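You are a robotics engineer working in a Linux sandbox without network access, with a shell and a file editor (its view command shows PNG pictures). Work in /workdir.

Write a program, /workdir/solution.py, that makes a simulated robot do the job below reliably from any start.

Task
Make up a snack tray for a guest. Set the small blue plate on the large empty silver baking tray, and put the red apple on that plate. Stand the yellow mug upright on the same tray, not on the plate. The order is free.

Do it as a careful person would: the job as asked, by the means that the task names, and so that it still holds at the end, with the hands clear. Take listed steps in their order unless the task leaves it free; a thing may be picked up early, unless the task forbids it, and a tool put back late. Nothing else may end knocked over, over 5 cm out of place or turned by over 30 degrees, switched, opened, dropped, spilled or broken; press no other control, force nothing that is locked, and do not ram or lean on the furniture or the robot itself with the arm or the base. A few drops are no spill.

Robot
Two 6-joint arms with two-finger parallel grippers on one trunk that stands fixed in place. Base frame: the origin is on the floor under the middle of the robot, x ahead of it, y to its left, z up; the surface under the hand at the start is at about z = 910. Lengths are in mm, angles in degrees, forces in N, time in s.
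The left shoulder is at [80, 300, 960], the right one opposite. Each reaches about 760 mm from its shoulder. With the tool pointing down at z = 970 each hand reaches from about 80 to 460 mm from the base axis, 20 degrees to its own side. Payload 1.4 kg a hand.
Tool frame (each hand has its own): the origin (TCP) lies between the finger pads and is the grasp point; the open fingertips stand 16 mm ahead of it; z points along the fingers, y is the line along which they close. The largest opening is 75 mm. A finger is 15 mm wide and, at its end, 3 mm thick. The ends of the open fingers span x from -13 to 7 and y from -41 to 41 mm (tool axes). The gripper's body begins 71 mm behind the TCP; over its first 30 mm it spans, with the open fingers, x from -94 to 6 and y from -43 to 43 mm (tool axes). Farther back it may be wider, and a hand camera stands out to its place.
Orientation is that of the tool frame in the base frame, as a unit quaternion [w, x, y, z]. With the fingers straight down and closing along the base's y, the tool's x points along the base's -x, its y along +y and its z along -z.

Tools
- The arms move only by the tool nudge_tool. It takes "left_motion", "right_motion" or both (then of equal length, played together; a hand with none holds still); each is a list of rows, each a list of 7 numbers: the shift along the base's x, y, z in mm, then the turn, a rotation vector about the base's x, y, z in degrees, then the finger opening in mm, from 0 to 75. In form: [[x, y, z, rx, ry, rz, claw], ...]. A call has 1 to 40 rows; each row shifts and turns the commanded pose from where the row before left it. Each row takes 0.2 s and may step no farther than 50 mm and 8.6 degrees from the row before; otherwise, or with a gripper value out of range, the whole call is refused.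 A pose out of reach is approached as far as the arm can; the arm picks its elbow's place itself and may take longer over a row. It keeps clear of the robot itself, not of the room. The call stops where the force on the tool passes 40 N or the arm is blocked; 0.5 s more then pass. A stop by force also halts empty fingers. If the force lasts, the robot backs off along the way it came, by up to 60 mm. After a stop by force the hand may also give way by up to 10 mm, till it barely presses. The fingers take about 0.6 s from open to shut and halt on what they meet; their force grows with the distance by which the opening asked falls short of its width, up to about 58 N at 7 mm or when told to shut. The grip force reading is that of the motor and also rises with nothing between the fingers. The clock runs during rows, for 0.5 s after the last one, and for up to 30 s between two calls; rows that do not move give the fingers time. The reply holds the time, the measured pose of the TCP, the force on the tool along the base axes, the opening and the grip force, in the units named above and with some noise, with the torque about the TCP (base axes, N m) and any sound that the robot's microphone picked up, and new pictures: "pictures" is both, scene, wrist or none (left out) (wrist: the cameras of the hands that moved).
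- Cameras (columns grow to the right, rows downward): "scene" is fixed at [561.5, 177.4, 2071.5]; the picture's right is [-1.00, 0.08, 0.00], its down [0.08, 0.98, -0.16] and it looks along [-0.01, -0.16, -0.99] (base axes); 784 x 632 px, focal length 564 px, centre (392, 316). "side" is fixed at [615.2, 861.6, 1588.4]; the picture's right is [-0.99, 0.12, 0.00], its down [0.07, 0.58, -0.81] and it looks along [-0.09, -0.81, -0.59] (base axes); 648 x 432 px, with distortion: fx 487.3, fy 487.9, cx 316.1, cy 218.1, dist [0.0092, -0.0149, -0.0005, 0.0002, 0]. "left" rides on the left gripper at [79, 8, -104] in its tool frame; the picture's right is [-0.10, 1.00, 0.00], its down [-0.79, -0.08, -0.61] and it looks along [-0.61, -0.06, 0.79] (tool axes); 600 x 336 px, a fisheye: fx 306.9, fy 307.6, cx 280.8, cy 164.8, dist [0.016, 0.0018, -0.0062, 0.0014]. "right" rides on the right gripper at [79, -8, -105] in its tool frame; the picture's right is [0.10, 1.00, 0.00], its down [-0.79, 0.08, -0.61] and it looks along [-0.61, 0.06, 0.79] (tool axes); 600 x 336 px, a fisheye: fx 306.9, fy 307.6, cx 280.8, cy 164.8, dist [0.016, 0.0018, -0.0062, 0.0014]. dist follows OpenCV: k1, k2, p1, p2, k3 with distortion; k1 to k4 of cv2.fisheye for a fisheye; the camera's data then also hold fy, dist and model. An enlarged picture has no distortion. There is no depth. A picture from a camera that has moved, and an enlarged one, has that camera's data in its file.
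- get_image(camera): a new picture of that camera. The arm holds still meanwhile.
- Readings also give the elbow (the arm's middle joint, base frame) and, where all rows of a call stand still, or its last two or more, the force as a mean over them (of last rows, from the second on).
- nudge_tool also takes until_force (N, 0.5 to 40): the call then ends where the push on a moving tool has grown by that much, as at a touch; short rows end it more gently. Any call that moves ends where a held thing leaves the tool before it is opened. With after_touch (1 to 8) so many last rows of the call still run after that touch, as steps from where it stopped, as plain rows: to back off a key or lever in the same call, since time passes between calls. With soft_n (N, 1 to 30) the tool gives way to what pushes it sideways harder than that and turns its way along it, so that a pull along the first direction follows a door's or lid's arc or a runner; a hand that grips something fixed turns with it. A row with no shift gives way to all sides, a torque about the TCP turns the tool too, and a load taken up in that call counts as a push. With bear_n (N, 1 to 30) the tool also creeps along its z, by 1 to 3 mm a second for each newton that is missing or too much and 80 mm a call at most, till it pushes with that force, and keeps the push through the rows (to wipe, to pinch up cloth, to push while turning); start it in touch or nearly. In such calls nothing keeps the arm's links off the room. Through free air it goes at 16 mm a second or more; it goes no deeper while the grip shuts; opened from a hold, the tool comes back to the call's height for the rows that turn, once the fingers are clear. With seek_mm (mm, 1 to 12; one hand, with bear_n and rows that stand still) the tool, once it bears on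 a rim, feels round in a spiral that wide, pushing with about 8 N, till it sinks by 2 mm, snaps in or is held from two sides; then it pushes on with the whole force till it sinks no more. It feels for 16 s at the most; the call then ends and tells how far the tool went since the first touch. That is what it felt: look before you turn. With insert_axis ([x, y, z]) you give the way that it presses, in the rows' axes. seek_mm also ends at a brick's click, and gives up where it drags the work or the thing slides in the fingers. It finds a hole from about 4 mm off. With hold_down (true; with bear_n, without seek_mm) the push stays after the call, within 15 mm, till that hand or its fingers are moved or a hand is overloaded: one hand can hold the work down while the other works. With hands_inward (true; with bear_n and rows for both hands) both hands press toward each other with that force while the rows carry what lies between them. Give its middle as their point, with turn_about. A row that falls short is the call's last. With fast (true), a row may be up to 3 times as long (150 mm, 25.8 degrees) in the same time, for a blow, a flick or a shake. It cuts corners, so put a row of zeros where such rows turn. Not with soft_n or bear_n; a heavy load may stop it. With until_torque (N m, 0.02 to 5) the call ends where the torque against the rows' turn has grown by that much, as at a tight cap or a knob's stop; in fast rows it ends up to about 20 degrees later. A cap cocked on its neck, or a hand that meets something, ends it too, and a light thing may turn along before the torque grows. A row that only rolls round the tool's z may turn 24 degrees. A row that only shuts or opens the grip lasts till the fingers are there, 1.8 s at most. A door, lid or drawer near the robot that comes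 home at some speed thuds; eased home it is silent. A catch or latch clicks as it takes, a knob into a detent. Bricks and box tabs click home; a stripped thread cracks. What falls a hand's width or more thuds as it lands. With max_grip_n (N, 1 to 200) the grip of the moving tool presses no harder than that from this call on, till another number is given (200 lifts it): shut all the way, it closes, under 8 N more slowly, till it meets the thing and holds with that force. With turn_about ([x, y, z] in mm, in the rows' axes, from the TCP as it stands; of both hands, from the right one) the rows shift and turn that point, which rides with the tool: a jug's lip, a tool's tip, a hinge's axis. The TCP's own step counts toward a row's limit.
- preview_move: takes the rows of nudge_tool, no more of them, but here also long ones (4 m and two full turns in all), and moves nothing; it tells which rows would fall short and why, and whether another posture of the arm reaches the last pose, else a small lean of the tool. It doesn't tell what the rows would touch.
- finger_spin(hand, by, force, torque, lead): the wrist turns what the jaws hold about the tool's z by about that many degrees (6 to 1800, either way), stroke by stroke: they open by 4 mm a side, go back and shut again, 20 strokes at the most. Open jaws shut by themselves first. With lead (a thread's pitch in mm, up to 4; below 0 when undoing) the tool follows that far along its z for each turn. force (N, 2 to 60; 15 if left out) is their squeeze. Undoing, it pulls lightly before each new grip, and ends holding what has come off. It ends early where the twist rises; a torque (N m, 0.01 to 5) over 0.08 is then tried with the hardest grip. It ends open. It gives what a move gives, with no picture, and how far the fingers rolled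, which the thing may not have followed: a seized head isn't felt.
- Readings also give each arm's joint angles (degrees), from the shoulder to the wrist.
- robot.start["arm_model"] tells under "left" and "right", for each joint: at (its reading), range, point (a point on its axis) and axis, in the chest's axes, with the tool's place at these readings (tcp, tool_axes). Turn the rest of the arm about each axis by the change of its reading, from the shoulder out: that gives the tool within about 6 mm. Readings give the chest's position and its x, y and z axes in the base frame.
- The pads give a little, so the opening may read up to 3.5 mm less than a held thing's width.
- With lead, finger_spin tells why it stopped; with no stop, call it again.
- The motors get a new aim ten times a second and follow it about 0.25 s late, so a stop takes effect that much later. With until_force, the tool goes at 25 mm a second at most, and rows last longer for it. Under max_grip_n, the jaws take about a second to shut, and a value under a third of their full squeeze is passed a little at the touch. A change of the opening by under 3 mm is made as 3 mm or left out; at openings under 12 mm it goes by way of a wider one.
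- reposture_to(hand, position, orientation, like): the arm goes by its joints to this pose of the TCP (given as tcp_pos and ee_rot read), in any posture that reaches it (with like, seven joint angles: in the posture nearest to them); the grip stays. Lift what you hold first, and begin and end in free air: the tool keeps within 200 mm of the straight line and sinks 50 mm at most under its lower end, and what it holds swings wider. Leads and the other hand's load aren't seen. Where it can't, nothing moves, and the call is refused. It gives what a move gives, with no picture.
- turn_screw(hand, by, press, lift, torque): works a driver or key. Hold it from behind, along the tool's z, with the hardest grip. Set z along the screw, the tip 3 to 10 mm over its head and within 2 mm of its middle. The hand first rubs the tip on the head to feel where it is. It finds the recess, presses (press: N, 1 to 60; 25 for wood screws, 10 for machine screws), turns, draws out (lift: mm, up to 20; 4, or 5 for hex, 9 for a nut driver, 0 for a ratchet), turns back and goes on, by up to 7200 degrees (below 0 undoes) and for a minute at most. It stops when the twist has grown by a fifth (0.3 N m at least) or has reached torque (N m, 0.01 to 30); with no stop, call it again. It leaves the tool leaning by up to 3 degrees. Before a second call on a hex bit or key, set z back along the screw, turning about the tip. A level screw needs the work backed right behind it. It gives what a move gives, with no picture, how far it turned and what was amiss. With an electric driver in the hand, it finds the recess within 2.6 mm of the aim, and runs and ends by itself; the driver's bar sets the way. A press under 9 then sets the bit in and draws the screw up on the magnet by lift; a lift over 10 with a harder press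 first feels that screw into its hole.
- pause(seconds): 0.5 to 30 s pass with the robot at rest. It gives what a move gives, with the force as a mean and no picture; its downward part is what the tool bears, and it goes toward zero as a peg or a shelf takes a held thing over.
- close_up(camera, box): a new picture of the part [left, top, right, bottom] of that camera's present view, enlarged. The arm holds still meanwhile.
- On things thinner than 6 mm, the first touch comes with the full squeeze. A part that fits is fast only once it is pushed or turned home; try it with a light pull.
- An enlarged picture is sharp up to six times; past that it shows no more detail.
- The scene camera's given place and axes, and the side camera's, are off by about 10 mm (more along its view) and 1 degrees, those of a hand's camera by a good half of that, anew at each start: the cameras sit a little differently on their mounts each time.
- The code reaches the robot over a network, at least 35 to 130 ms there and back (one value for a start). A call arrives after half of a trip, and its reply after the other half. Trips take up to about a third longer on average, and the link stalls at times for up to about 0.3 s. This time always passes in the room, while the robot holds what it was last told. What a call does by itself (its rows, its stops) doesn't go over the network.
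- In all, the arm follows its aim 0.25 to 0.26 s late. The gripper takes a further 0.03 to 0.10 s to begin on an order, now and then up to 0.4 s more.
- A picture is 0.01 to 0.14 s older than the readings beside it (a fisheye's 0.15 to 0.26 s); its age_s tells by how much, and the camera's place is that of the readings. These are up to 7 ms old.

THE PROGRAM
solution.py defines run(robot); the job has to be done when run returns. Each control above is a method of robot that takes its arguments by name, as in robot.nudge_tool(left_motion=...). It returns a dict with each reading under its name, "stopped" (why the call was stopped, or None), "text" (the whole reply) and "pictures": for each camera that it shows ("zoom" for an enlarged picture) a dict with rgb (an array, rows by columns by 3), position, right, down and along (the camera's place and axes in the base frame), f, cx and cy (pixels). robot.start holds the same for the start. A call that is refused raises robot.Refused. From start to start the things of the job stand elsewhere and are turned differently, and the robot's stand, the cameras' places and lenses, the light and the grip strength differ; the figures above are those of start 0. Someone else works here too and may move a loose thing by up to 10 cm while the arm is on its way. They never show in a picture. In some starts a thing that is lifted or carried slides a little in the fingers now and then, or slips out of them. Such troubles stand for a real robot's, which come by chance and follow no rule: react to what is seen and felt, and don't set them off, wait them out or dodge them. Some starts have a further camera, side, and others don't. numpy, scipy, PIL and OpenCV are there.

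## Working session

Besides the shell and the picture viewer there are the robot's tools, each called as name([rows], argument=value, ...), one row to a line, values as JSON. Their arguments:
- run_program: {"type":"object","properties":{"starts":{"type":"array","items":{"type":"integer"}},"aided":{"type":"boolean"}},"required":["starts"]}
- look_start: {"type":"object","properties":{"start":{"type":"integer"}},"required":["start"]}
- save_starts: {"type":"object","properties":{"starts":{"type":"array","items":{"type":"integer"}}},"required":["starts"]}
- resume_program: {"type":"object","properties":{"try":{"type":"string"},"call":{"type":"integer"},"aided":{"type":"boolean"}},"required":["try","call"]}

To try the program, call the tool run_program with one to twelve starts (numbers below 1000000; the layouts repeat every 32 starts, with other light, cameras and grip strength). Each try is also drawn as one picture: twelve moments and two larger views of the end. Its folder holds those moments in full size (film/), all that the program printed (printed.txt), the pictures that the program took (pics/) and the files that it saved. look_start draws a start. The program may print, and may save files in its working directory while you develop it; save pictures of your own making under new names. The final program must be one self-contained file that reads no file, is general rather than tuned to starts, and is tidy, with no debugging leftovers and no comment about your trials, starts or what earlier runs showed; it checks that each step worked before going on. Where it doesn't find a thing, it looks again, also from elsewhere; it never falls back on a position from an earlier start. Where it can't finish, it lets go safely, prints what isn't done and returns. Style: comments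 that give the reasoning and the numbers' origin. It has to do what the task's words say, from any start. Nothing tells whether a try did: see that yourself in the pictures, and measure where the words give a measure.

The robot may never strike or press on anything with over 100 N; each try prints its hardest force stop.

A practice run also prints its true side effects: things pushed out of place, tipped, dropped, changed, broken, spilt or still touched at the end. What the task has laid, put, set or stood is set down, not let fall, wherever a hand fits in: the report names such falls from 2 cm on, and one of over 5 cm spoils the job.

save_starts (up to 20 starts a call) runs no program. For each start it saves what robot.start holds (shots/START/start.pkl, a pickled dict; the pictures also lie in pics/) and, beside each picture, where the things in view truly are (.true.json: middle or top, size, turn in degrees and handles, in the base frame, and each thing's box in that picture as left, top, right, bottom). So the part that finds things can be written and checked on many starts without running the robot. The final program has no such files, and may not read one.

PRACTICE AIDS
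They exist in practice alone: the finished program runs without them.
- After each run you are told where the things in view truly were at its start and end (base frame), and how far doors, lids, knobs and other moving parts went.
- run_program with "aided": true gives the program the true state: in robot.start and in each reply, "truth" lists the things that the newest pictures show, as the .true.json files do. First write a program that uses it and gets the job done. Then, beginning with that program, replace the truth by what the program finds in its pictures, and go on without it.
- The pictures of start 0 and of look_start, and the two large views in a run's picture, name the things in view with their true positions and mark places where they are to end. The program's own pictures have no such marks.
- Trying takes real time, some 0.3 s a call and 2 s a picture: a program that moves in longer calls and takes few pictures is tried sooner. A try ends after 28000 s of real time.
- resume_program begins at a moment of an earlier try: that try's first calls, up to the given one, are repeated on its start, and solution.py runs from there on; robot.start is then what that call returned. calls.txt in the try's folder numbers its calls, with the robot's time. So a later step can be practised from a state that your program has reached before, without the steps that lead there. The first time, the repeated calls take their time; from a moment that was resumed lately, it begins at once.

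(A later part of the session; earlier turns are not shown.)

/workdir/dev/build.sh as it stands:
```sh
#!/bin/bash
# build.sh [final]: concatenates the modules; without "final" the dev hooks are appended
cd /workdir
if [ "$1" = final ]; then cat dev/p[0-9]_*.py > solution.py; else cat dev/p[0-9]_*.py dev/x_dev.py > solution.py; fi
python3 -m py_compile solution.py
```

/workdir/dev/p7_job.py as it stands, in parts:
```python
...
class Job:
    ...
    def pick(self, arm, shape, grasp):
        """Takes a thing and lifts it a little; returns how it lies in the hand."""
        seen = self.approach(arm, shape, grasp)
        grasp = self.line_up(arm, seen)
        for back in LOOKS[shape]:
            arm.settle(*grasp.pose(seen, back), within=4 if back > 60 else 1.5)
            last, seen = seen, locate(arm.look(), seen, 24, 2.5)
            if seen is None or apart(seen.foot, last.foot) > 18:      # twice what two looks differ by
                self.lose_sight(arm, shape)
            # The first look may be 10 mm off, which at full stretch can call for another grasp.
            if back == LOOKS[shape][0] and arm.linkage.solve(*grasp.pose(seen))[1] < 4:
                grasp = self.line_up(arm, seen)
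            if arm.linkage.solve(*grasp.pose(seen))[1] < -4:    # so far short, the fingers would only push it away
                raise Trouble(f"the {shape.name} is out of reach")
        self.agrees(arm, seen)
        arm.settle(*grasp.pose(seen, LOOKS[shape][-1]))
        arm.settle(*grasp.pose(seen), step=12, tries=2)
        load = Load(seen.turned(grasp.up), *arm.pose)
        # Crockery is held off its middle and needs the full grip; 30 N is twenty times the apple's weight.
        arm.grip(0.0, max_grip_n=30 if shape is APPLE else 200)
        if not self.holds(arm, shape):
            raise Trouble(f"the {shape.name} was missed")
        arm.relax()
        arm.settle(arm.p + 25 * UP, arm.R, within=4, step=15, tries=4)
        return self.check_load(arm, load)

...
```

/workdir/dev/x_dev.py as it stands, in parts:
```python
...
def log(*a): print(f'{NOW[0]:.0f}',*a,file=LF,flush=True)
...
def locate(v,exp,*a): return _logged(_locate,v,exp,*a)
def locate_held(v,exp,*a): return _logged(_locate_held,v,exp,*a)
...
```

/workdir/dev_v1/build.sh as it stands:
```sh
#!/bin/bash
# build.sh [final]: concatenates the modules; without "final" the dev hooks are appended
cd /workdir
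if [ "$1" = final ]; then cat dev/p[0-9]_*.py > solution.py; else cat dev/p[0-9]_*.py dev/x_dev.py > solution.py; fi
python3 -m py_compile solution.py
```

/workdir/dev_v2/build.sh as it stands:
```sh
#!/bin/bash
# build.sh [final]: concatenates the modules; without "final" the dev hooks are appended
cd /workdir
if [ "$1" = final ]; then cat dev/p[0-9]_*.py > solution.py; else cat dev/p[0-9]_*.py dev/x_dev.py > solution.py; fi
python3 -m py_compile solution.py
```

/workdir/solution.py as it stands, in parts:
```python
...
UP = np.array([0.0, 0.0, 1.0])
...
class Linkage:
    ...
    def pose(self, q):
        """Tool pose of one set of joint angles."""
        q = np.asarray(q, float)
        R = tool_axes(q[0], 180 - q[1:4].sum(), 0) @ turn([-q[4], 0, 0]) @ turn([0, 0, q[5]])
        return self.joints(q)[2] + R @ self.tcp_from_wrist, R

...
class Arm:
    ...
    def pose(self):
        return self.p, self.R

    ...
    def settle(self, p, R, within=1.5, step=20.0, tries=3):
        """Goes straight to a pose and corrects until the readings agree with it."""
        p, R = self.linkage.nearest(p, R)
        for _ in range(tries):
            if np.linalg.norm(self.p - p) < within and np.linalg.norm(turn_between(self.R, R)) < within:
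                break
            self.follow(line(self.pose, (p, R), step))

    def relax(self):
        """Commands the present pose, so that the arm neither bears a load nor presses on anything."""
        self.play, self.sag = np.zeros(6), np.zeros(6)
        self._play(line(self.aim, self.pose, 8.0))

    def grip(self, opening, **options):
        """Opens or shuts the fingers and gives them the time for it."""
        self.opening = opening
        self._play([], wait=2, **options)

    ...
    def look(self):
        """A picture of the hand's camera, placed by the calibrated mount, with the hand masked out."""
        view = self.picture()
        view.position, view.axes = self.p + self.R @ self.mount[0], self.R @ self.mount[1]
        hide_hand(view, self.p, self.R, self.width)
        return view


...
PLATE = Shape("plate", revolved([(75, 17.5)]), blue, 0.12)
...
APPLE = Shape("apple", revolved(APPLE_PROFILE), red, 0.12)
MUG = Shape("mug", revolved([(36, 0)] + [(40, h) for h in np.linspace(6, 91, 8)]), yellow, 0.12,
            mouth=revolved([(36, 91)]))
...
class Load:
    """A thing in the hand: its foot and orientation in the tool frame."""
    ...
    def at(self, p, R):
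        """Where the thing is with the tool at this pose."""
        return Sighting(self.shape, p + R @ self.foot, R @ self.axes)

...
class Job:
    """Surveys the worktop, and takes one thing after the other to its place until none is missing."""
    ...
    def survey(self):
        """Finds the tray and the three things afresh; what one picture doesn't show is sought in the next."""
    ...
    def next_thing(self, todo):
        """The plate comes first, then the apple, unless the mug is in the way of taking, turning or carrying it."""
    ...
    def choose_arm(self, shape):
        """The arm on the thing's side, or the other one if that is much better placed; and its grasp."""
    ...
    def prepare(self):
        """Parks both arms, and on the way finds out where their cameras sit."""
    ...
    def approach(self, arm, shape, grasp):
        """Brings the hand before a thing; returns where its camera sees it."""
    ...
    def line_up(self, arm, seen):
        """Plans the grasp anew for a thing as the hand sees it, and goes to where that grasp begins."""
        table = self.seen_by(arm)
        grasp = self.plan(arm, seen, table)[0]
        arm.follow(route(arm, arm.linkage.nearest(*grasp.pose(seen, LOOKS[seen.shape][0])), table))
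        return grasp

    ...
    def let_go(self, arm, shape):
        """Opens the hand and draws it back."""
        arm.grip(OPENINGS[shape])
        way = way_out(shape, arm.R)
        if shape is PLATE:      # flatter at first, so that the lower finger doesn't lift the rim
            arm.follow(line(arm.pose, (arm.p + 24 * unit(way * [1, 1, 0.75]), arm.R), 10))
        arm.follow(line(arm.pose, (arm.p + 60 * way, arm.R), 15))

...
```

View /tmp/m.png

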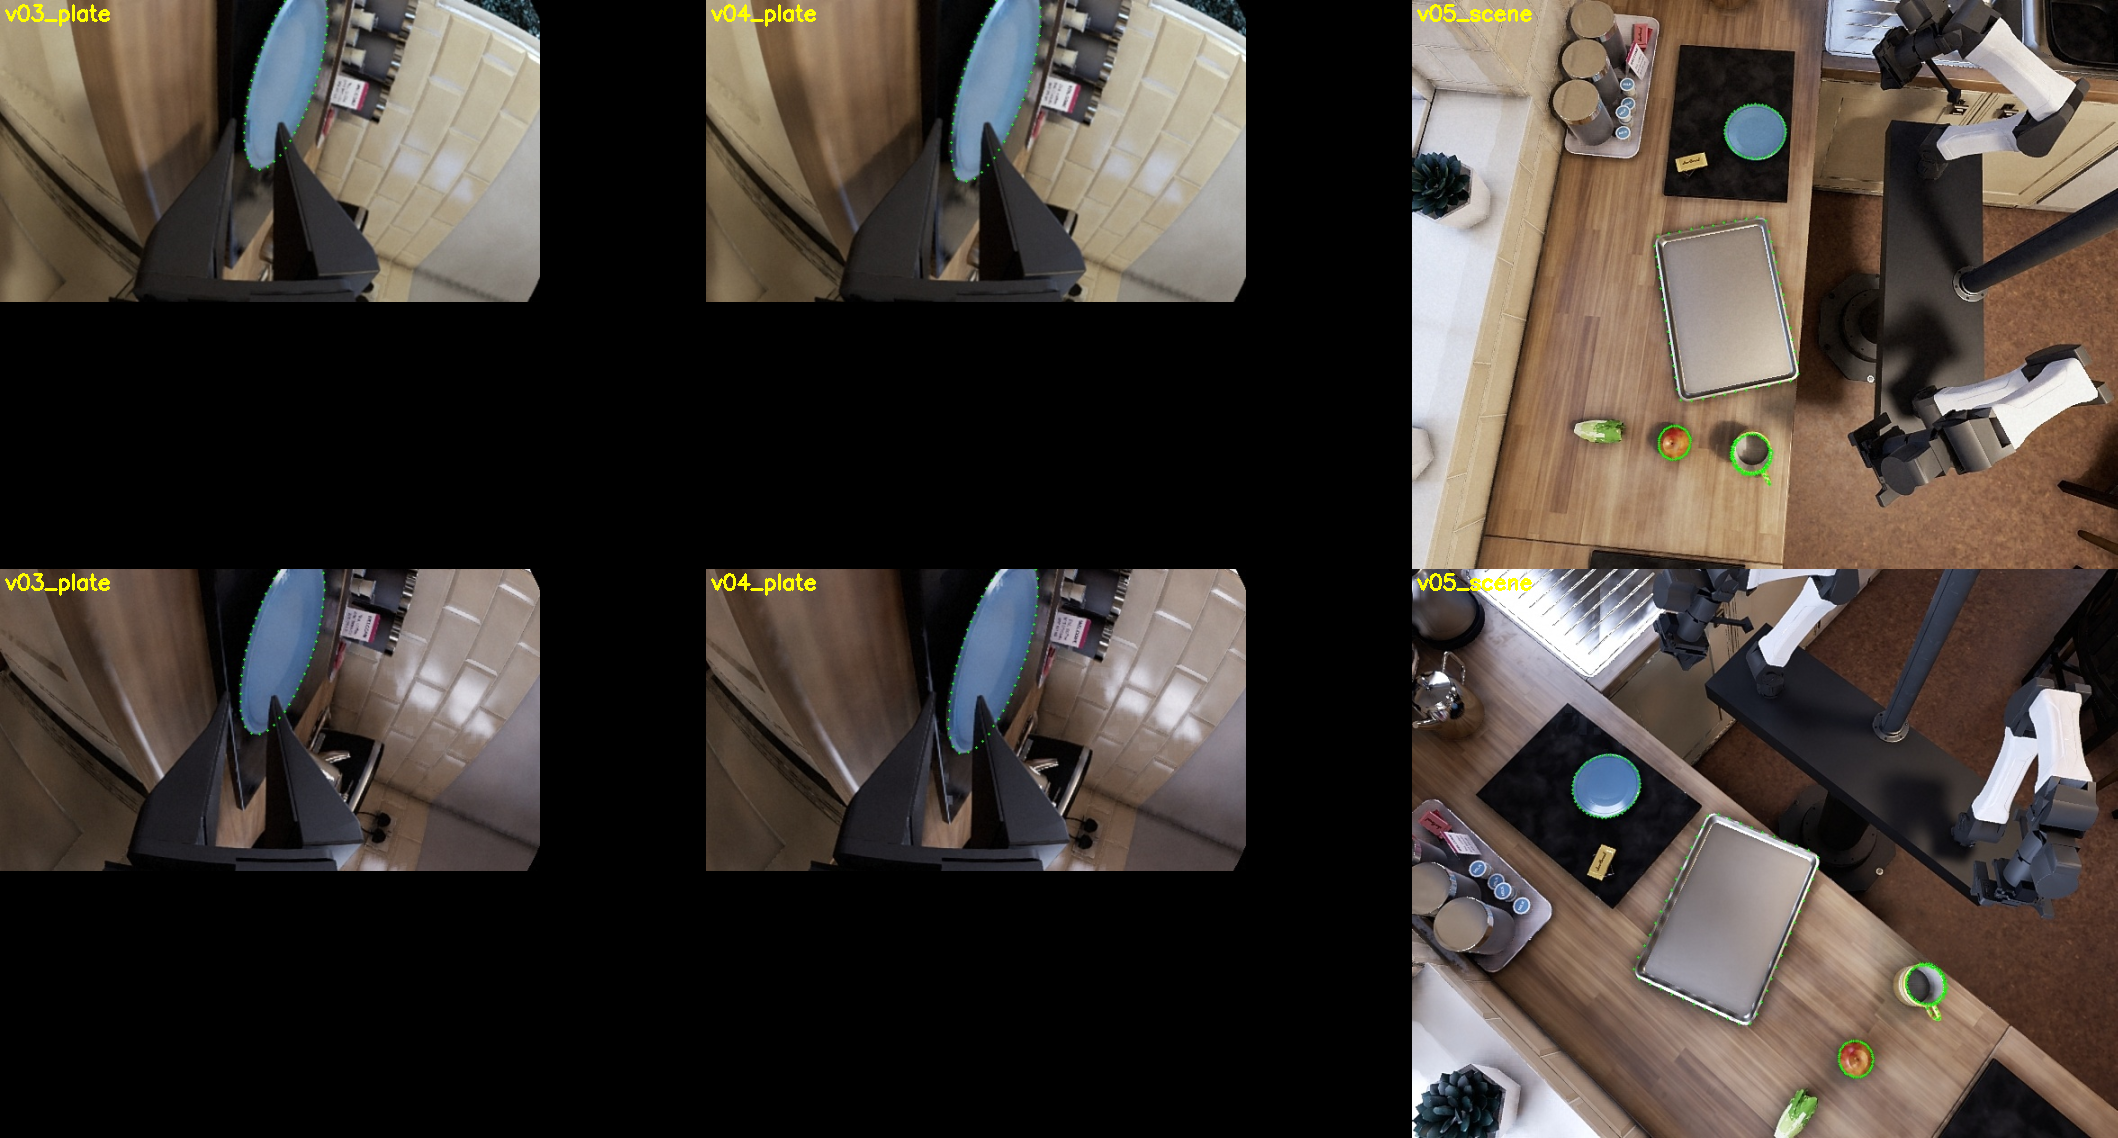

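```bash
cd /workdir; grep -l -E "plate was missed|passed its limit" runs/0*/printed.txt runs/0*/log.txt 2>/dev/null | cut -d/ -f2 | sort -u | tr '\n' ' '; cat > dev/x_window.py <<'E'
def run(robot):
    job=Job(robot); job.prepare(); job.survey(); job.next_thing([PLATE,APPLE,MUG])
    arm,grasp=job.choose_arm(PLATE)
    seen=job.approach(arm,PLATE,grasp); grasp=job.line_up(arm,seen)
    T=lambda: np.array(TRUTH['small plate']['centre'])
    for dz in (2.5,0,2.5,0,-2.5,2.5,-5,5,2.5,7.5):
      try:
        for back in (40,22):
            arm.settle(*grasp.pose(seen,back)); seen=locate(arm.look(),seen,50,2.5)
        arm.settle(*grasp.pose(seen,22)); t0=T()
        p,R=grasp.pose(seen); p=p+dz*UP
        arm.settle(p,R,step=12,tries=1); e1=arm.p-p
        arm.settle(p,R,step=12,tries=1); e2=arm.p-p
        v=arm.look(); t1=T(); s=locate_held(v,seen,*arm.pose) or seen; pre=arm.R.T@(s.foot+s.R@PLATE.middle-arm.p); p0=arm.p
        load=Load(seen,*arm.pose)
        arm.grip(0.0,max_grip_n=200); f=np.linalg.norm(arm.reply['right_contact_force']); dp=arm.p-p0
        v=arm.look(); t2=T(); s=locate_held(v,load.at(*arm.pose),*arm.pose)
        log('WIN',dz,'x',t0[0],'e1',e1,'e2',e2,'pushed',t1-t0,'pre',pre,'| w',arm.width,'f',f.round(),'hand',dp,'plate',t2-t1,'held',None if s is None else arm.R.T@(s.foot+s.R@PLATE.middle-arm.p))
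      except Trouble as t: log('WIN',dz,'trouble',str(t)[40:110])
      arm.relax(); job.let_go(arm,PLATE)
E
cat dev/p[0-9]_*.py dev/x_dev.py dev/x_window.py > solution.py; python3 -m py_compile solution.py
```

```text
007_start1 044_start458 044_start461 
```

run_program(starts=[458,461,463], aided=true)

```text
start 458: the program ran to its end; ended at 204 s after 190 calls; force stops 0; side effects: none; picture: runs/045_start458/film.png
truly, at the start (base frame, mm): small plate middle [496.0, -320.0, 934.0], turned 11.0 degrees; baking tray middle [544.0, 122.0, 919.0], turned 107.0 degrees; eating apple middle [616.0, 427.0, 940.0], turned 18.0 degrees; mug middle [441.0, 440.0, 956.0], turned 125.0 degrees; granite worktop saver middle [580.0, -350.0, 917.0], turned -178.0 degrees; wrapped biscuit middle [663.0, -218.0, 937.0], turned -160.0 degrees; wrapped biscuit middle [665.0, -215.0, 928.0], turned -120.0 degrees; crockery cupboard left door middle [394.0, 312.0, 498.0], turned to 0.0 degrees (shut 0.0, open 100.0); crockery cupboard right door middle [394.0, -204.0, 498.0], turned to 0.0 degrees (shut 0.0, open 88.0)
truly, at the end (base frame, mm): small plate middle [515.0, -315.0, 934.0], turned 19.0 degrees; baking tray middle [544.0, 122.0, 919.0], turned 107.0 degrees; eating apple middle [616.0, 427.0, 940.0], turned 18.0 degrees; mug middle [441.0, 440.0, 956.0], turned 125.0 degrees; granite worktop saver middle [580.0, -350.0, 917.0], turned -178.0 degrees; wrapped biscuit middle [663.0, -218.0, 937.0], turned -160.0 degrees; wrapped biscuit middle [665.0, -215.0, 928.0], turned -120.0 degrees
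truly, parts that move: crockery cupboard left door turns from 0 (shut) to 100 (open) degrees: 0 at the start, 0 to 0 on the way, 0 at the end; crockery cupboard right door turns from 0 (shut) to 88 (open) degrees: 0 at the start, 0 to 0 on the way, 0 at the end

start 461: the program ran to its end; ended at 209 s after 188 calls; force stops 0; side effects: none; picture: runs/045_start461/film.png
truly, at the start (base frame, mm): small plate middle [498.0, -395.0, 934.0], turned -9.0 degrees; baking tray middle [568.0, 14.0, 919.0], turned -163.0 degrees; eating apple middle [622.0, 392.0, 940.0], turned -2.0 degrees; mug middle [442.0, 417.0, 956.0], turned 67.0 degrees; granite worktop saver middle [580.0, -400.0, 917.0], turned -178.0 degrees; crockery cupboard left door middle [394.0, 262.0, 498.0], turned to 0.0 degrees (shut 0.0, open 100.0); sink cupboard left door middle [132.0, -612.0, 498.0], turned to 0.0 degrees (shut 0.0, open 84.0); wrapped biscuit middle [663.0, -268.0, 937.0], turned -160.0 degrees
truly, at the end (base frame, mm): small plate middle [518.0, -392.0, 934.0], turned 8.0 degrees; baking tray middle [568.0, 14.0, 919.0], turned -163.0 degrees; eating apple middle [622.0, 392.0, 940.0], turned -2.0 degrees; mug middle [442.0, 417.0, 956.0], turned 67.0 degrees; granite worktop saver middle [580.0, -400.0, 917.0], turned -178.0 degrees; wrapped biscuit middle [663.0, -268.0, 937.0], turned -160.0 degrees; wrapped biscuit middle [665.0, -265.0, 928.0], turned -120.0 degrees
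truly, parts that move: crockery cupboard left door turns from 0 (shut) to 100 (open) degrees: 0 at the start, 0 to 0 on the way, 0 at the end; sink cupboard left door turns from 0 (shut) to 84 (open) degrees: 0 at the start, 0 to 0 on the way, 0 at the end

start 463: the program ran to its end; ended at 206 s after 188 calls; force stops 0; side effects: none; picture: runs/045_start463/film.png
truly, at the start (base frame, mm): small plate middle [448.0, -450.0, 934.0], turned -106.0 degrees; baking tray middle [492.0, -81.0, 919.0], turned 170.0 degrees; eating apple middle [580.0, 226.0, 940.0], turned -89.0 degrees; mug middle [406.0, 178.0, 956.0], turned -98.0 degrees; granite worktop saver middle [530.0, -550.0, 917.0], turned -178.0 degrees; wrapped biscuit middle [613.0, -418.0, 937.0], turned -160.0 degrees; wrapped biscuit middle [615.0, -415.0, 928.0], turned -120.0 degrees; lettuce heart middle [728.0, 220.0, 933.0], turned -180.0 degrees
truly, at the end (base frame, mm): small plate middle [505.0, -523.0, 934.0], turned -90.0 degrees; baking tray middle [492.0, -81.0, 919.0], turned 170.0 degrees; eating apple middle [580.0, 226.0, 940.0], turned -89.0 degrees; mug middle [406.0, 178.0, 956.0], turned -98.0 degrees; granite worktop saver middle [530.0, -550.0, 917.0], turned -178.0 degrees; wrapped biscuit middle [613.0, -418.0, 937.0], turned -160.0 degrees; wrapped biscuit middle [615.0, -415.0, 928.0], turned -120.0 degrees; milk portion pot middle [790.0, -480.0, 926.0], turned -159.0 degrees; milk portion pot middle [790.0, -522.0, 949.0], turned -124.0 degrees; milk portion pot middle [790.0, -520.0, 926.0], turned -131.0 degrees; milk portion pot middle [790.0, -560.0, 926.0], turned -147.0 degrees; milk portion pot middle [792.0, -598.0, 949.0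], turned -174.0 degrees; milk portion pot middle [792.0, -600.0, 926.0], turned -126.0 degrees
truly, parts that move: crockery cupboard right door turns from 0 (shut) to 88 (open) degrees: 0 at the start, 0 to 0 on the way, 0 at the end
```

```bash
cd /workdir; for s in 458 461 463; do echo == $s; grep WIN runs/045_start$s/log.txt | cut -d' ' -f3- | tr -s ' ' | cut -c1-200; done
```

```text
== 458
2.5 x 496.0 e1 [-2.6 -0.7 -3.6] e2 [-2.4 -0.7 -3.5] pushed [0. 0. 0.] pre [-4.6 36.5 64.6] | w 3.4 f 3.0 hand [ 3.9 -0.6 6.1] plate [2. 2. 3.] held [-2.9 31.5 63.5]
0 x 498.0 e1 [0.6 0.5 1.7] e2 [ 2.7 -0.1 3.3] pushed [0. 0. 0.] pre [-6.7 28.2 64. ] | w 3.4 f 2.0 hand [-0.4 0.3 -0.9] plate [1. 1. 3.] held [-5.6 31.5 60.5]
2.5 x 499.0 e1 [-0.9 0.7 -0.5] e2 [-0.9 0.7 -0.5] pushed [0. 0. 0.] pre [-3.6 32.2 64.5] | w 3.4 f 4.0 hand [ 0.8 -0.4 1.1] plate [1. 0. 1.] held [-2.9 31.1 63.5]
0 x 500.0 e1 [-5.7 0.7 0.4] e2 [-5.2 0.2 -1.6] pushed [0. 0. 0.] pre [-4.6 35.5 67.3] | w 3.4 f 6.0 hand [12.9 0.6 5.7] plate [11. 2. 1.] held [-6.5 33.8 82.8]
-2.5 x 512.0 e1 [ 1.1 -1.1 3.7] e2 [ 2.2 -1. 3.6] pushed [0. 0. 0.] pre [-3.5 29.9 62.4] | w 3.4 f 4.0 hand [ 0.4 0.2 -0.5] plate [0. 0. 1.] held [-3.9 31.2 60.3]
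2.5 x 512.0 e1 [-0.5 0.6 -0.1] e2 [-0.5 0.6 -0.1] pushed [0. 0. 0.] pre [-4.5 31.4 65. ] | w 3.4 f 2.0 hand [ 0.8 -0.5 0.9] plate [1. 1. 1.] held [-4.2 30.6 63.7]
-5 x 513.0 e1 [ 0.6 -1.9 5.8] e2 [ 3.5 -1.2 5.3] pushed [0. 0. 0.] pre [-2.6 29.3 61.6] | w 3.4 f 3.0 hand [ 0.6 1. -1.3] plate [0. 0. 1.] held [-3.8 31.4 58.5]
5 x 513.0 e1 [-0.8 0.5 -1.1] e2 [-0.8 0.5 -1.1] pushed [0. 0. 0.] pre [-5.2 30.1 65.7] | w 3.4 f 2.0 hand [ 0.5 0. -0.1] plate [1. 0. 0.] held [-5. 30.4 64.5]
2.5 x 514.0 e1 [-0.8 -0.3 -1.2] e2 [-0.8 -0.3 -1.2] pushed [0. 0. 0.] pre [-3.6 32.2 65.3] | w 3.4 f 4.0 hand [ 1. -0.3 1.2] plate [0. 0. 0.] held [-3.9 30.7 63.4]
7.5 x 514.0 e1 [-1.7 -1. -3.4] e2 [ 0.2 -0.6 -0.5] pushed [0. 0. 0.] pre [-3.8 26.4 66.2] | w 3.4 f 2.0 hand [-1.1 -0.1 -1.5] plate [2. 1. 1.] held [-3.6 29.8 64.8]
== 461
2.5 x 498.0 e1 [-0.4 0.1 -0.3] e2 [-0.4 0.1 -0.3] pushed [0. 0. 0.] pre [-4. 32.2 62.8] | w 5.0 f 3.0 hand [ 1.4 -0.6 2. ] plate [2. 0. 2.] held [-3. 32.3 63.6]
0 x 500.0 e1 [-0.2 0.5 1.2] e2 [-0.2 0.5 1.2] pushed [0. 0. 0.] pre [-4.4 32.2 62.8] | w 4.6 f 3.0 hand [ 2.1 -0.7 2.6] plate [2. 0. 4.] held [-3.2 32.7 62.5]
2.5 x 502.0 e1 [-0.3 1.2 0. ] e2 [-0.3 1.2 0. ] pushed [0. 0. 0.] pre [-5.5 32.1 63.1] | w 3.8 f 3.0 hand [ 2.4 -0.8 3.7] plate [3. 2. 5.] held [-4.6 32.7 63.1]
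0 x 505.0 e1 [-1.1 1.1 0.9] e2 [ 0.5 -0.4 1.1] pushed [0. 0. 0.] pre [-4.2 31.7 62.1] | w 3.8 f 3.0 hand [ 2.4 -1. 2.8] plate [3. 1. 4.] held [-3.3 32.5 61.9]
-2.5 x 508.0 e1 [ 0.5 -1.2 2.9] e2 [ 1.7 -0.5 2.6] pushed [0. 0. 0.] pre [-2.4 31.3 61.9] | w 3.6 f 3.0 hand [ 1.2 -0.1 1.8] plate [2. 2. 4.] held [-0.8 32.6 61.1]
2.5 x 510.0 e1 [-0.2 0.3 0.6] e2 [-0.2 0.3 0.6] pushed [0. 0. 0.] pre [-4.8 30.3 64.4] | w 3.4 f 3.0 hand [ 1. -0.5 0.8] plate [2. 1. 4.] held [-3. 32.8 63.4]
-5 x 512.0 e1 [ 0.3 -0.8 6. ] e2 [ 2.8 -1. 5.5] pushed [0. 0. 0.] pre [-3.2 29.2 60.5] | w 3.6 f 4.0 hand [ 0.7 0.9 -0.6] plate [1. 1. 3.] held [-3. 32.6 59.2]
5 x 514.0 e1 [-2.5 0.3 -3.8] e2 [ 0.9 -0.4 1.4] pushed [0. 0. 0.] pre [-4.1 27.2 64.2] | w 3.4 f 1.0 hand [-0.8 0.5 -2.3] plate [2. 1. 2.] held [-3.1 32.6 63.7]
2.5 x 516.0 e1 [-1.4 -0.9 -1.2] e2 [ 1. -0.3 -0. ] pushed [0. 0. 0.] pre [-3.6 30.5 62.6] | w 3.4 f 3.0 hand [0. 0. 0.] plate [1. 0. 1.] held [-2.7 32. 62.3]
7.5 x 517.0 e1 [-2.3 -0.2 -4. ] e2 [ 2.3 -0. 2.2] pushed [0. 0. 0.] pre [-3.1 23.2 65.9] | w 3.4 f 2.0 hand [-1.4 0.5 -2.4] plate [3. 0. 3.] held [-3.4 30.8 64.8]
== 463
2.5 x 448.0 e1 [-2.2 0.3 -1.1] e2 [ 0.3 0.8 -0.4] pushed [0. 0. 0.] pre [-6.4 30.8 63.6] | w 3.5 f 2.0 hand [ 2.8 -1.1 4.6] plate [4. 1. 7.] held [-6.9 31.6 60.8]
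0 x 452.0 e1 [-0.6 -1.8 1. ] e2 [1. 0.3 1.4] pushed [0. 0. 0.] pre [-5.8 30.9 62. ] | w 3.5 f 2.0 hand [ 1.7 -1.5 3. ] plate [3. 1. 6.] held [-3.5 32.2 61.1]
2.5 x 454.0 e1 [ 0.4 -0.6 0.8] e2 [ 0.4 -0.6 0.8] pushed [0. 0. 0.] pre [-3.2 29.9 63.7] | w 3.5 f 1.0 hand [ 0.9 -1. 2.3] plate [3. 1. 5.] held [-5.5 31.4 61. ]
0 x 457.0 e1 [-0.4 -0.3 0.7] e2 [-0.4 -0.3 0.7] pushed [0. 0. 0.] pre [-3. 31.3 63.1] | w 3.5 f 4.0 hand [ 1.2 -0.6 2.1] plate [2. 2. 4.] held [-0.8 32.1 61.9]
-2.5 x 459.0 e1 [-0.8 -1. 3. ] e2 [ 1.6 -0.8 2.7] pushed [0. 0. 0.] pre [-2.9 29.9 61.4] | w 3.5 f 6.0 hand [ 1.3 -0.1 0.9] plate [1. 1. 3.] held [-1.5 32. 59.9]
2.5 x 498.0 e1 [-1.6 1.1 -1.5] e2 [ 0.1 0.2 -0.7] pushed [0. 0. 0.] pre [-3.5 32. 64.9] | w 3.5 f 4.0 hand [ 0.7 -0.8 0.9] plate [1. 1. 2.] held [-2.3 32.1 62.2]
-5 x 499.0 e1 [-0.6 -1.1 5.7] e2 [ 3.2 -1.6 5.3] pushed [0. 0. 0.] pre [-5.3 28.4 59.8] | w 3.5 f 4.0 hand [ 0.5 -0.2 -1.1] plate [1. 2. 3.] held [-3.7 32.2 58.2]
5 x 501.0 e1 [-1.5 0.3 -1.8] e2 [ 1.6 -0.5 1.6] pushed [0. 0. 0.] pre [-5.5 26.4 64.7] | w 3.5 f 2.0 hand [-0.5 0.4 -2.9] plate [2. 0. 1.] held [-4. 31. 62.9]
2.5 x 503.0 e1 [0.2 1.6 0.4] e2 [-0.5 0. -0.6] pushed [0. 0. 0.] pre [-7.5 31.1 63.3] | w 3.5 f 4.0 hand [0.2 0. 0.3] plate [0. 1. 1.] held [-6.9 31.4 62.6]
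7.5 x 503.0 e1 [ 0.1 0.2 -1.3] e2 [ 0.1 0.2 -1.3] pushed [0. 0. 0.] pre [-5.4 27.3 65.4] | w 3.5 f 2.0 hand [-0.3 0.3 -2.3] plate [2. 0. 0.] held [-5.1 30.9 64.2]
```

```bash
cd /workdir; python3 - <<'E'
s=open('dev/p7_job.py').read()
old='''        arm.settle(*grasp.pose(seen), step=12, tries=2)
'''
new='''        p, R = grasp.pose(seen)
        if shape is PLATE:      # once past the rim, the lower finger closes its gap, so as to clear the board's edge
            p = p + 4.5 * np.sign(R[2, 1]) * R[:, 1]
        arm.settle(p, R, step=12, tries=2)
'''
assert old in s
open('dev/p7_job.py','w').write(s.replace(old,new))
E
dev/build.sh; awk 'length>120{print FILENAME": "FNR": "length}' dev/p?_*.py
```

```text
(no output)
```

run_program(starts=[465,466,467,468,469,470,471,472,473,490,493,495])

```text
start 465: the program ran to its end; ended at 241 s after 156 calls; force stops 0; side effects: none; picture: runs/046_start465/film.png
truly, at the start (base frame, mm): small plate middle [520.0, -451.0, 934.0], turned 153.0 degrees; baking tray middle [523.0, 9.0, 919.0], turned 14.0 degrees; eating apple middle [674.0, 268.0, 940.0], turned 143.0 degrees; mug middle [551.0, 408.0, 956.0], turned 27.0 degrees; granite worktop saver middle [580.0, -400.0, 917.0], turned -178.0 degrees; crockery cupboard left door middle [394.0, 262.0, 498.0], turned to 0.0 degrees (shut 0.0, open 100.0); sink cupboard left door middle [132.0, -612.0, 498.0], turned to 0.0 degrees (shut 0.0, open 84.0)
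truly, at the end (base frame, mm): small plate middle [575.0, 39.0, 924.0], turned -162.0 degrees; baking tray middle [523.0, 9.0, 919.0], turned 14.0 degrees; eating apple middle [585.0, 39.0, 949.0], turned 118.0 degrees; mug middle [448.0, 6.0, 960.0], turned -21.0 degrees; granite worktop saver middle [580.0, -400.0, 917.0], turned -178.0 degrees
truly, parts that move: crockery cupboard left door turns from 0 (shut) to 100 (open) degrees: 0 at the start, 0 to 0 on the way, 0 at the end; sink cupboard left door turns from 0 (shut) to 84 (open) degrees: 0 at the start, 0 to 0 on the way, 0 at the end
Looking again: the apple is not seen where it was
The snack tray is made up.

start 466: the program ran to its end; ended at 226 s after 151 calls; force stops 0; side effects: none; picture: runs/046_start466/film.png
truly, at the start (base frame, mm): small plate middle [581.0, -424.0, 934.0], turned 100.0 degrees; baking tray middle [561.0, 30.0, 919.0], turned -178.0 degrees; eating apple middle [667.0, 324.0, 940.0], turned 79.0 degrees; mug middle [530.0, 364.0, 956.0], turned 161.0 degrees; granite worktop saver middle [580.0, -400.0, 917.0], turned -178.0 degrees; wrapped biscuit middle [663.0, -268.0, 937.0], turned -160.0 degrees; wrapped biscuit middle [665.0, -265.0, 928.0], turned -120.0 degrees; crockery cupboard left door middle [394.0, 262.0, 498.0], turned to 0.0 degrees (shut 0.0, open 100.0); crockery cupboard right door middle [394.0, -254.0, 498.0], turned to 0.0 degrees (shut 0.0, open 88.0)
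truly, at the end (base frame, mm): small plate middle [595.0, 55.0, 924.0], turned 133.0 degrees; baking tray middle [561.0, 30.0, 919.0], turned -178.0 degrees; eating apple middle [597.0, 49.0, 949.0], turned 23.0 degrees; mug middle [451.0, 11.0, 960.0], turned 113.0 degrees; granite worktop saver middle [580.0, -400.0, 917.0], turned -178.0 degrees
truly, parts that move: crockery cupboard left door turns from 0 (shut) to 100 (open) degrees: 0 at the start, 0 to 0 on the way, 0 at the end; crockery cupboard right door turns from 0 (shut) to 88 (open) degrees: 0 at the start, 0 to 0 on the way, 0 at the end
The snack tray is made up.

start 467: the program ran to its end; ended at 209 s after 133 calls; force stops 0; side effects: none; picture: runs/046_start467/film.png
truly, at the start (base frame, mm): small plate middle [467.0, -462.0, 934.0], turned -20.0 degrees; baking tray middle [634.0, -18.0, 919.0], turned -179.0 degrees; eating apple middle [560.0, 246.0, 940.0], turned 30.0 degrees; mug middle [376.0, 214.0, 956.0], turned 71.0 degrees; granite worktop saver middle [530.0, -450.0, 917.0], turned -178.0 degrees; wrapped biscuit middle [613.0, -318.0, 937.0], turned -160.0 degrees; wrapped biscuit middle [615.0, -315.0, 928.0], turned -120.0 degrees; lettuce heart middle [728.0, 320.0, 933.0], turned -180.0 degrees
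truly, at the end (base frame, mm): small plate middle [651.0, 17.0, 924.0], turned 24.0 degrees; baking tray middle [634.0, -18.0, 919.0], turned -179.0 degrees; eating apple middle [646.0, 19.0, 949.0], turned 2.0 degrees; mug middle [526.0, 51.0, 960.0], turned 52.0 degrees; granite worktop saver middle [530.0, -450.0, 917.0], turned -178.0 degrees; wrapped biscuit middle [613.0, -318.0, 937.0], turned -160.0 degrees; wrapped biscuit middle [615.0, -315.0, 928.0], turned -120.0 degrees
The snack tray is made up.

start 468: the program ran to its end; ended at 250 s after 155 calls; force stops 0; side effects: none; picture: runs/046_start468/film.png
truly, at the start (base frame, mm): small plate middle [514.0, -251.0, 934.0], turned 118.0 degrees; baking tray middle [608.0, 87.0, 919.0], turned 12.0 degrees; eating apple middle [581.0, 346.0, 940.0], turned 120.0 degrees; mug middle [434.0, 456.0, 956.0], turned -105.0 degrees; granite worktop saver middle [580.0, -350.0, 917.0], turned -178.0 degrees; wrapped biscuit middle [663.0, -218.0, 937.0], turned -160.0 degrees; wrapped biscuit middle [665.0, -215.0, 928.0], turned -120.0 degrees; crockery cupboard left door middle [394.0, 312.0, 498.0], turned to 0.0 degrees (shut 0.0, open 100.0); crockery cupboard right door middle [394.0, -204.0, 498.0], turned to 0.0 degrees (shut 0.0, open 88.0)
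truly, at the end (base frame, mm): small plate middle [640.0, 99.0, 924.0], turned 71.0 degrees; baking tray middle [608.0, 87.0, 919.0], turned 12.0 degrees; eating apple middle [650.0, 95.0, 949.0], turned 96.0 degrees; mug middle [469.0, 107.0, 960.0], turned -142.0 degrees; granite worktop saver middle [580.0, -350.0, 917.0], turned -178.0 degrees
truly, parts that move: crockery cupboard left door turns from 0 (shut) to 100 (open) degrees: 0 at the start, 0 to 0 on the way, 0 at the end; crockery cupboard right door turns from 0 (shut) to 88 (open) degrees: 0 at the start, 0 to 0 on the way, 0 at the end
Looking again: the plate is not seen where it was
Looking again: the plate is not seen where it was
The snack tray is made up.

start 469: the program ran to its end; ended at 214 s after 135 calls; force stops 0; side effects: none; picture: runs/046_start469/film.png
truly, at the start (base frame, mm): small plate middle [503.0, -393.0, 934.0], turned 64.0 degrees; baking tray middle [479.0, 47.0, 919.0], turned 169.0 degrees; eating apple middle [716.0, 348.0, 940.0], turned -173.0 degrees; mug middle [461.0, 390.0, 956.0], turned -126.0 degrees; granite worktop saver middle [530.0, -350.0, 917.0], turned -178.0 degrees; teapot lid middle [578.0, -745.0, 1037.0], turned -180.0 degrees; lettuce heart middle [728.0, 420.0, 933.0], turned -180.0 degrees
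truly, at the end (base frame, mm): small plate middle [531.0, 59.0, 924.0], turned 111.0 degrees; baking tray middle [479.0, 47.0, 919.0], turned 170.0 degrees; eating apple middle [538.0, 53.0, 949.0], turned 124.0 degrees; mug middle [365.0, 25.0, 960.0], turned -170.0 degrees; granite worktop saver middle [530.0, -350.0, 917.0], turned -178.0 degrees
The snack tray is made up.

start 470: the program ran to its end; ended at 207 s after 142 calls; force stops 0; side effects: none; picture: runs/046_start470/film.png
truly, at the start (base frame, mm): small plate middle [453.0, -429.0, 934.0], turned -107.0 degrees; baking tray middle [556.0, -21.0, 919.0], turned -14.0 degrees; eating apple middle [633.0, 221.0, 940.0], turned 69.0 degrees; mug middle [487.0, 391.0, 956.0], turned 86.0 degrees; granite worktop saver middle [530.0, -450.0, 917.0], turned -178.0 degrees; wrapped biscuit middle [613.0, -318.0, 937.0], turned -160.0 degrees; wrapped biscuit middle [615.0, -315.0, 928.0], turned -120.0 degrees; lettuce heart middle [728.0, 320.0, 933.0], turned -180.0 degrees
truly, at the end (base frame, mm): small plate middle [594.0, 0.0, 924.0], turned -44.0 degrees; baking tray middle [557.0, -21.0, 919.0], turned -14.0 degrees; eating apple middle [602.0, -7.0, 949.0], turned 47.0 degrees; mug middle [464.0, 6.0, 960.0], turned 49.0 degrees; granite worktop saver middle [530.0, -450.0, 917.0], turned -178.0 degrees; wrapped biscuit middle [613.0, -318.0, 937.0], turned -160.0 degrees; wrapped biscuit middle [615.0, -315.0, 928.0], turned -120.0 degrees
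The snack tray is made up.

start 471: the program ran to its end; ended at 204 s after 145 calls; force stops 0; side effects: none; picture: runs/046_start471/film.png
truly, at the start (base frame, mm): small plate middle [499.0, -369.0, 934.0], turned 81.0 degrees; baking tray middle [534.0, 77.0, 919.0], turned -176.0 degrees; eating apple middle [613.0, 400.0, 940.0], turned -151.0 degrees; mug middle [484.0, 379.0, 956.0], turned 53.0 degrees; granite worktop saver middle [580.0, -300.0, 917.0], turned -178.0 degrees; crockery cupboard left door middle [394.0, 362.0, 498.0], turned to 0.0 degrees (shut 0.0, open 100.0); teapot lid middle [628.0, -695.0, 1037.0], turned -180.0 degrees; teapot middle [622.0, -698.0, 969.0], turned -152.0 degrees
truly, at the end (base frame, mm): small plate middle [579.0, 101.0, 924.0], turned 108.0 degrees; baking tray middle [534.0, 77.0, 919.0], turned -176.0 degrees; eating apple middle [570.0, 115.0, 949.0], turned 179.0 degrees; mug middle [448.0, 32.0, 960.0], turned 5.0 degrees; granite worktop saver middle [580.0, -300.0, 917.0], turned -178.0 degrees
truly, parts that move: crockery cupboard left door turns from 0 (shut) to 100 (open) degrees: 0 at the start, 0 to 0 on the way, 0 at the end
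The snack tray is made up.

start 472: the program ran to its end; ended at 237 s after 152 calls; force stops 0; side effects: none; picture: runs/046_start472/film.png
truly, at the start (base frame, mm): small plate middle [490.0, -287.0, 934.0], turned -4.0 degrees; baking tray middle [624.0, 85.0, 919.0], turned -177.0 degrees; eating apple middle [738.0, 310.0, 940.0], turned -118.0 degrees; mug middle [426.0, 322.0, 956.0], turned 20.0 degrees; granite worktop saver middle [580.0, -350.0, 917.0], turned -178.0 degrees; wrapped biscuit middle [663.0, -218.0, 937.0], turned -160.0 degrees; wrapped biscuit middle [665.0, -215.0, 928.0], turned -120.0 degrees; crockery cupboard right door middle [394.0, -204.0, 498.0], turned to 0.0 degrees (shut 0.0, open 88.0)
truly, at the end (base frame, mm): small plate middle [659.0, 100.0, 924.0], turned 8.0 degrees; baking tray middle [624.0, 85.0, 919.0], turned -177.0 degrees; eating apple middle [667.0, 95.0, 949.0], turned -117.0 degrees; mug middle [529.0, 133.0, 960.0], turned 27.0 degrees; granite worktop saver middle [580.0, -350.0, 917.0], turned -178.0 degrees
truly, parts that move: crockery cupboard right door turns from 0 (shut) to 88 (open) degrees: 0 at the start, 0 to 0 on the way, 0 at the end
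Looking again: the left arm stopped: stopped in row 5 (left hand): the held thing left the tool; the commanded pose is now the measured one
The snack tray is made up.

start 473: the program ran to its end; ended at 260 s after 172 calls; force stops 0; side effects: none; picture: runs/046_start473/film.png
truly, at the start (base frame, mm): small plate middle [497.0, -374.0, 934.0], turned 16.0 degrees; baking tray middle [584.0, -2.0, 919.0], turned -174.0 degrees; eating apple middle [660.0, 340.0, 940.0], turned 175.0 degrees; mug middle [507.0, 239.0, 956.0], turned -158.0 degrees; granite worktop saver middle [580.0, -400.0, 917.0], turned -178.0 degrees; crockery cupboard left door middle [394.0, 262.0, 498.0], turned to 0.0 degrees (shut 0.0, open 100.0); sink cupboard left door middle [132.0, -612.0, 498.0], turned to 0.0 degrees (shut 0.0, open 84.0)
truly, at the end (base frame, mm): small plate middle [645.0, 37.0, 924.0], turned 56.0 degrees; baking tray middle [584.0, -2.0, 919.0], turned -174.0 degrees; eating apple middle [639.0, 44.0, 949.0], turned 126.0 degrees; mug middle [467.0, 8.0, 960.0], turned 145.0 degrees; granite worktop saver middle [580.0, -400.0, 917.0], turned -178.0 degrees
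truly, parts that move: crockery cupboard left door turns from 0 (shut) to 100 (open) degrees: 0 at the start, 0 to 0 on the way, 0 at the end; sink cupboard left door turns from 0 (shut) to 84 (open) degrees: 0 at the start, 0 to 0 on the way, 0 at the end; crockery cupboard right door turns from 0 (shut) to 88 (open) degrees: 0 at the start, 0 to 0 on the way, 0 at the end
Looking again: the right arm stopped: stopped in row 9 (right hand): the held thing left the tool; the commanded pose is now the measured one
The snack tray is made up.

start 490: the program ran to its end; ended at 226 s after 150 calls; force stops 0; side effects: none; picture: runs/046_start490/film.png
truly, at the start (base frame, mm): small plate middle [496.0, -320.0, 934.0], turned 11.0 degrees; baking tray middle [544.0, 122.0, 919.0], turned 107.0 degrees; eating apple middle [616.0, 427.0, 940.0], turned 18.0 degrees; mug middle [441.0, 440.0, 956.0], turned 125.0 degrees; granite worktop saver middle [580.0, -350.0, 917.0], turned -178.0 degrees; wrapped biscuit middle [663.0, -218.0, 937.0], turned -160.0 degrees; wrapped biscuit middle [665.0, -215.0, 928.0], turned -120.0 degrees; crockery cupboard left door middle [394.0, 312.0, 498.0], turned to 0.0 degrees (shut 0.0, open 100.0); crockery cupboard right door middle [394.0, -204.0, 498.0], turned to 0.0 degrees (shut 0.0, open 88.0)
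truly, at the end (base frame, mm): small plate middle [543.0, 209.0, 924.0], turned 62.0 degrees; baking tray middle [544.0, 122.0, 919.0], turned 107.0 degrees; eating apple middle [557.0, 208.0, 949.0], turned -10.0 degrees; mug middle [526.0, 65.0, 960.0], turned 60.0 degrees; granite worktop saver middle [580.0, -350.0, 917.0], turned -178.0 degrees
truly, parts that move: crockery cupboard left door turns from 0 (shut) to 100 (open) degrees: 0 at the start, 0 to 0 on the way, 0 at the end; crockery cupboard right door turns from 0 (shut) to 88 (open) degrees: 0 at the start, 0 to 0 on the way, 0 at the end
Looking again: the plate is not seen where it was
The snack tray is made up.

start 493: the program ran to its end; ended at 237 s after 157 calls; force stops 0; side effects: none; picture: runs/046_start493/film.png
truly, at the start (base frame, mm): small plate middle [498.0, -395.0, 934.0], turned -9.0 degrees; baking tray middle [568.0, 14.0, 919.0], turned -163.0 degrees; eating apple middle [622.0, 392.0, 940.0], turned -2.0 degrees; mug middle [442.0, 417.0, 956.0], turned 67.0 degrees; granite worktop saver middle [580.0, -400.0, 917.0], turned -178.0 degrees; crockery cupboard left door middle [394.0, 262.0, 498.0], turned to 0.0 degrees (shut 0.0, open 100.0); sink cupboard left door middle [132.0, -612.0, 498.0], turned to 0.0 degrees (shut 0.0, open 84.0); wrapped biscuit middle [663.0, -268.0, 937.0], turned -160.0 degrees
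truly, at the end (base frame, mm): small plate middle [608.0, 49.0, 924.0], turned 42.0 degrees; baking tray middle [568.0, 14.0, 919.0], turned -163.0 degrees; eating apple middle [615.0, 40.0, 949.0], turned -60.0 degrees; mug middle [458.0, 47.0, 960.0], turned -12.0 degrees; granite worktop saver middle [580.0, -400.0, 917.0], turned -178.0 degrees
truly, parts that move: crockery cupboard left door turns from 0 (shut) to 100 (open) degrees: 0 at the start, 0 to 0 on the way, 0 at the end; sink cupboard left door turns from 0 (shut) to 84 (open) degrees: 0 at the start, 0 to 0 on the way, 0 at the end
Looking again: the plate is not seen where it was
The snack tray is made up.

start 495: the program ran to its end; ended at 239 s after 151 calls; force stops 0; side effects: none; picture: runs/046_start495/film.png
truly, at the start (base frame, mm): small plate middle [448.0, -450.0, 934.0], turned -106.0 degrees; baking tray middle [492.0, -81.0, 919.0], turned 170.0 degrees; eating apple middle [580.0, 226.0, 940.0], turned -89.0 degrees; mug middle [406.0, 178.0, 956.0], turned -98.0 degrees; granite worktop saver middle [530.0, -550.0, 917.0], turned -178.0 degrees; wrapped biscuit middle [613.0, -418.0, 937.0], turned -160.0 degrees; wrapped biscuit middle [615.0, -415.0, 928.0], turned -120.0 degrees; lettuce heart middle [728.0, 220.0, 933.0], turned -180.0 degrees
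truly, at the end (base frame, mm): small plate middle [544.0, -55.0, 924.0], turned -52.0 degrees; baking tray middle [492.0, -81.0, 919.0], turned 170.0 degrees; eating apple middle [538.0, -58.0, 949.0], turned -118.0 degrees; mug middle [362.0, -79.0, 960.0], turned -127.0 degrees; granite worktop saver middle [530.0, -550.0, 917.0], turned -178.0 degrees; wrapped biscuit middle [613.0, -418.0, 937.0], turned -160.0 degrees; wrapped biscuit middle [615.0, -415.0, 928.0], turned -120.0 degrees
Looking again: the plate is not seen where it was
The snack tray is made up.
```

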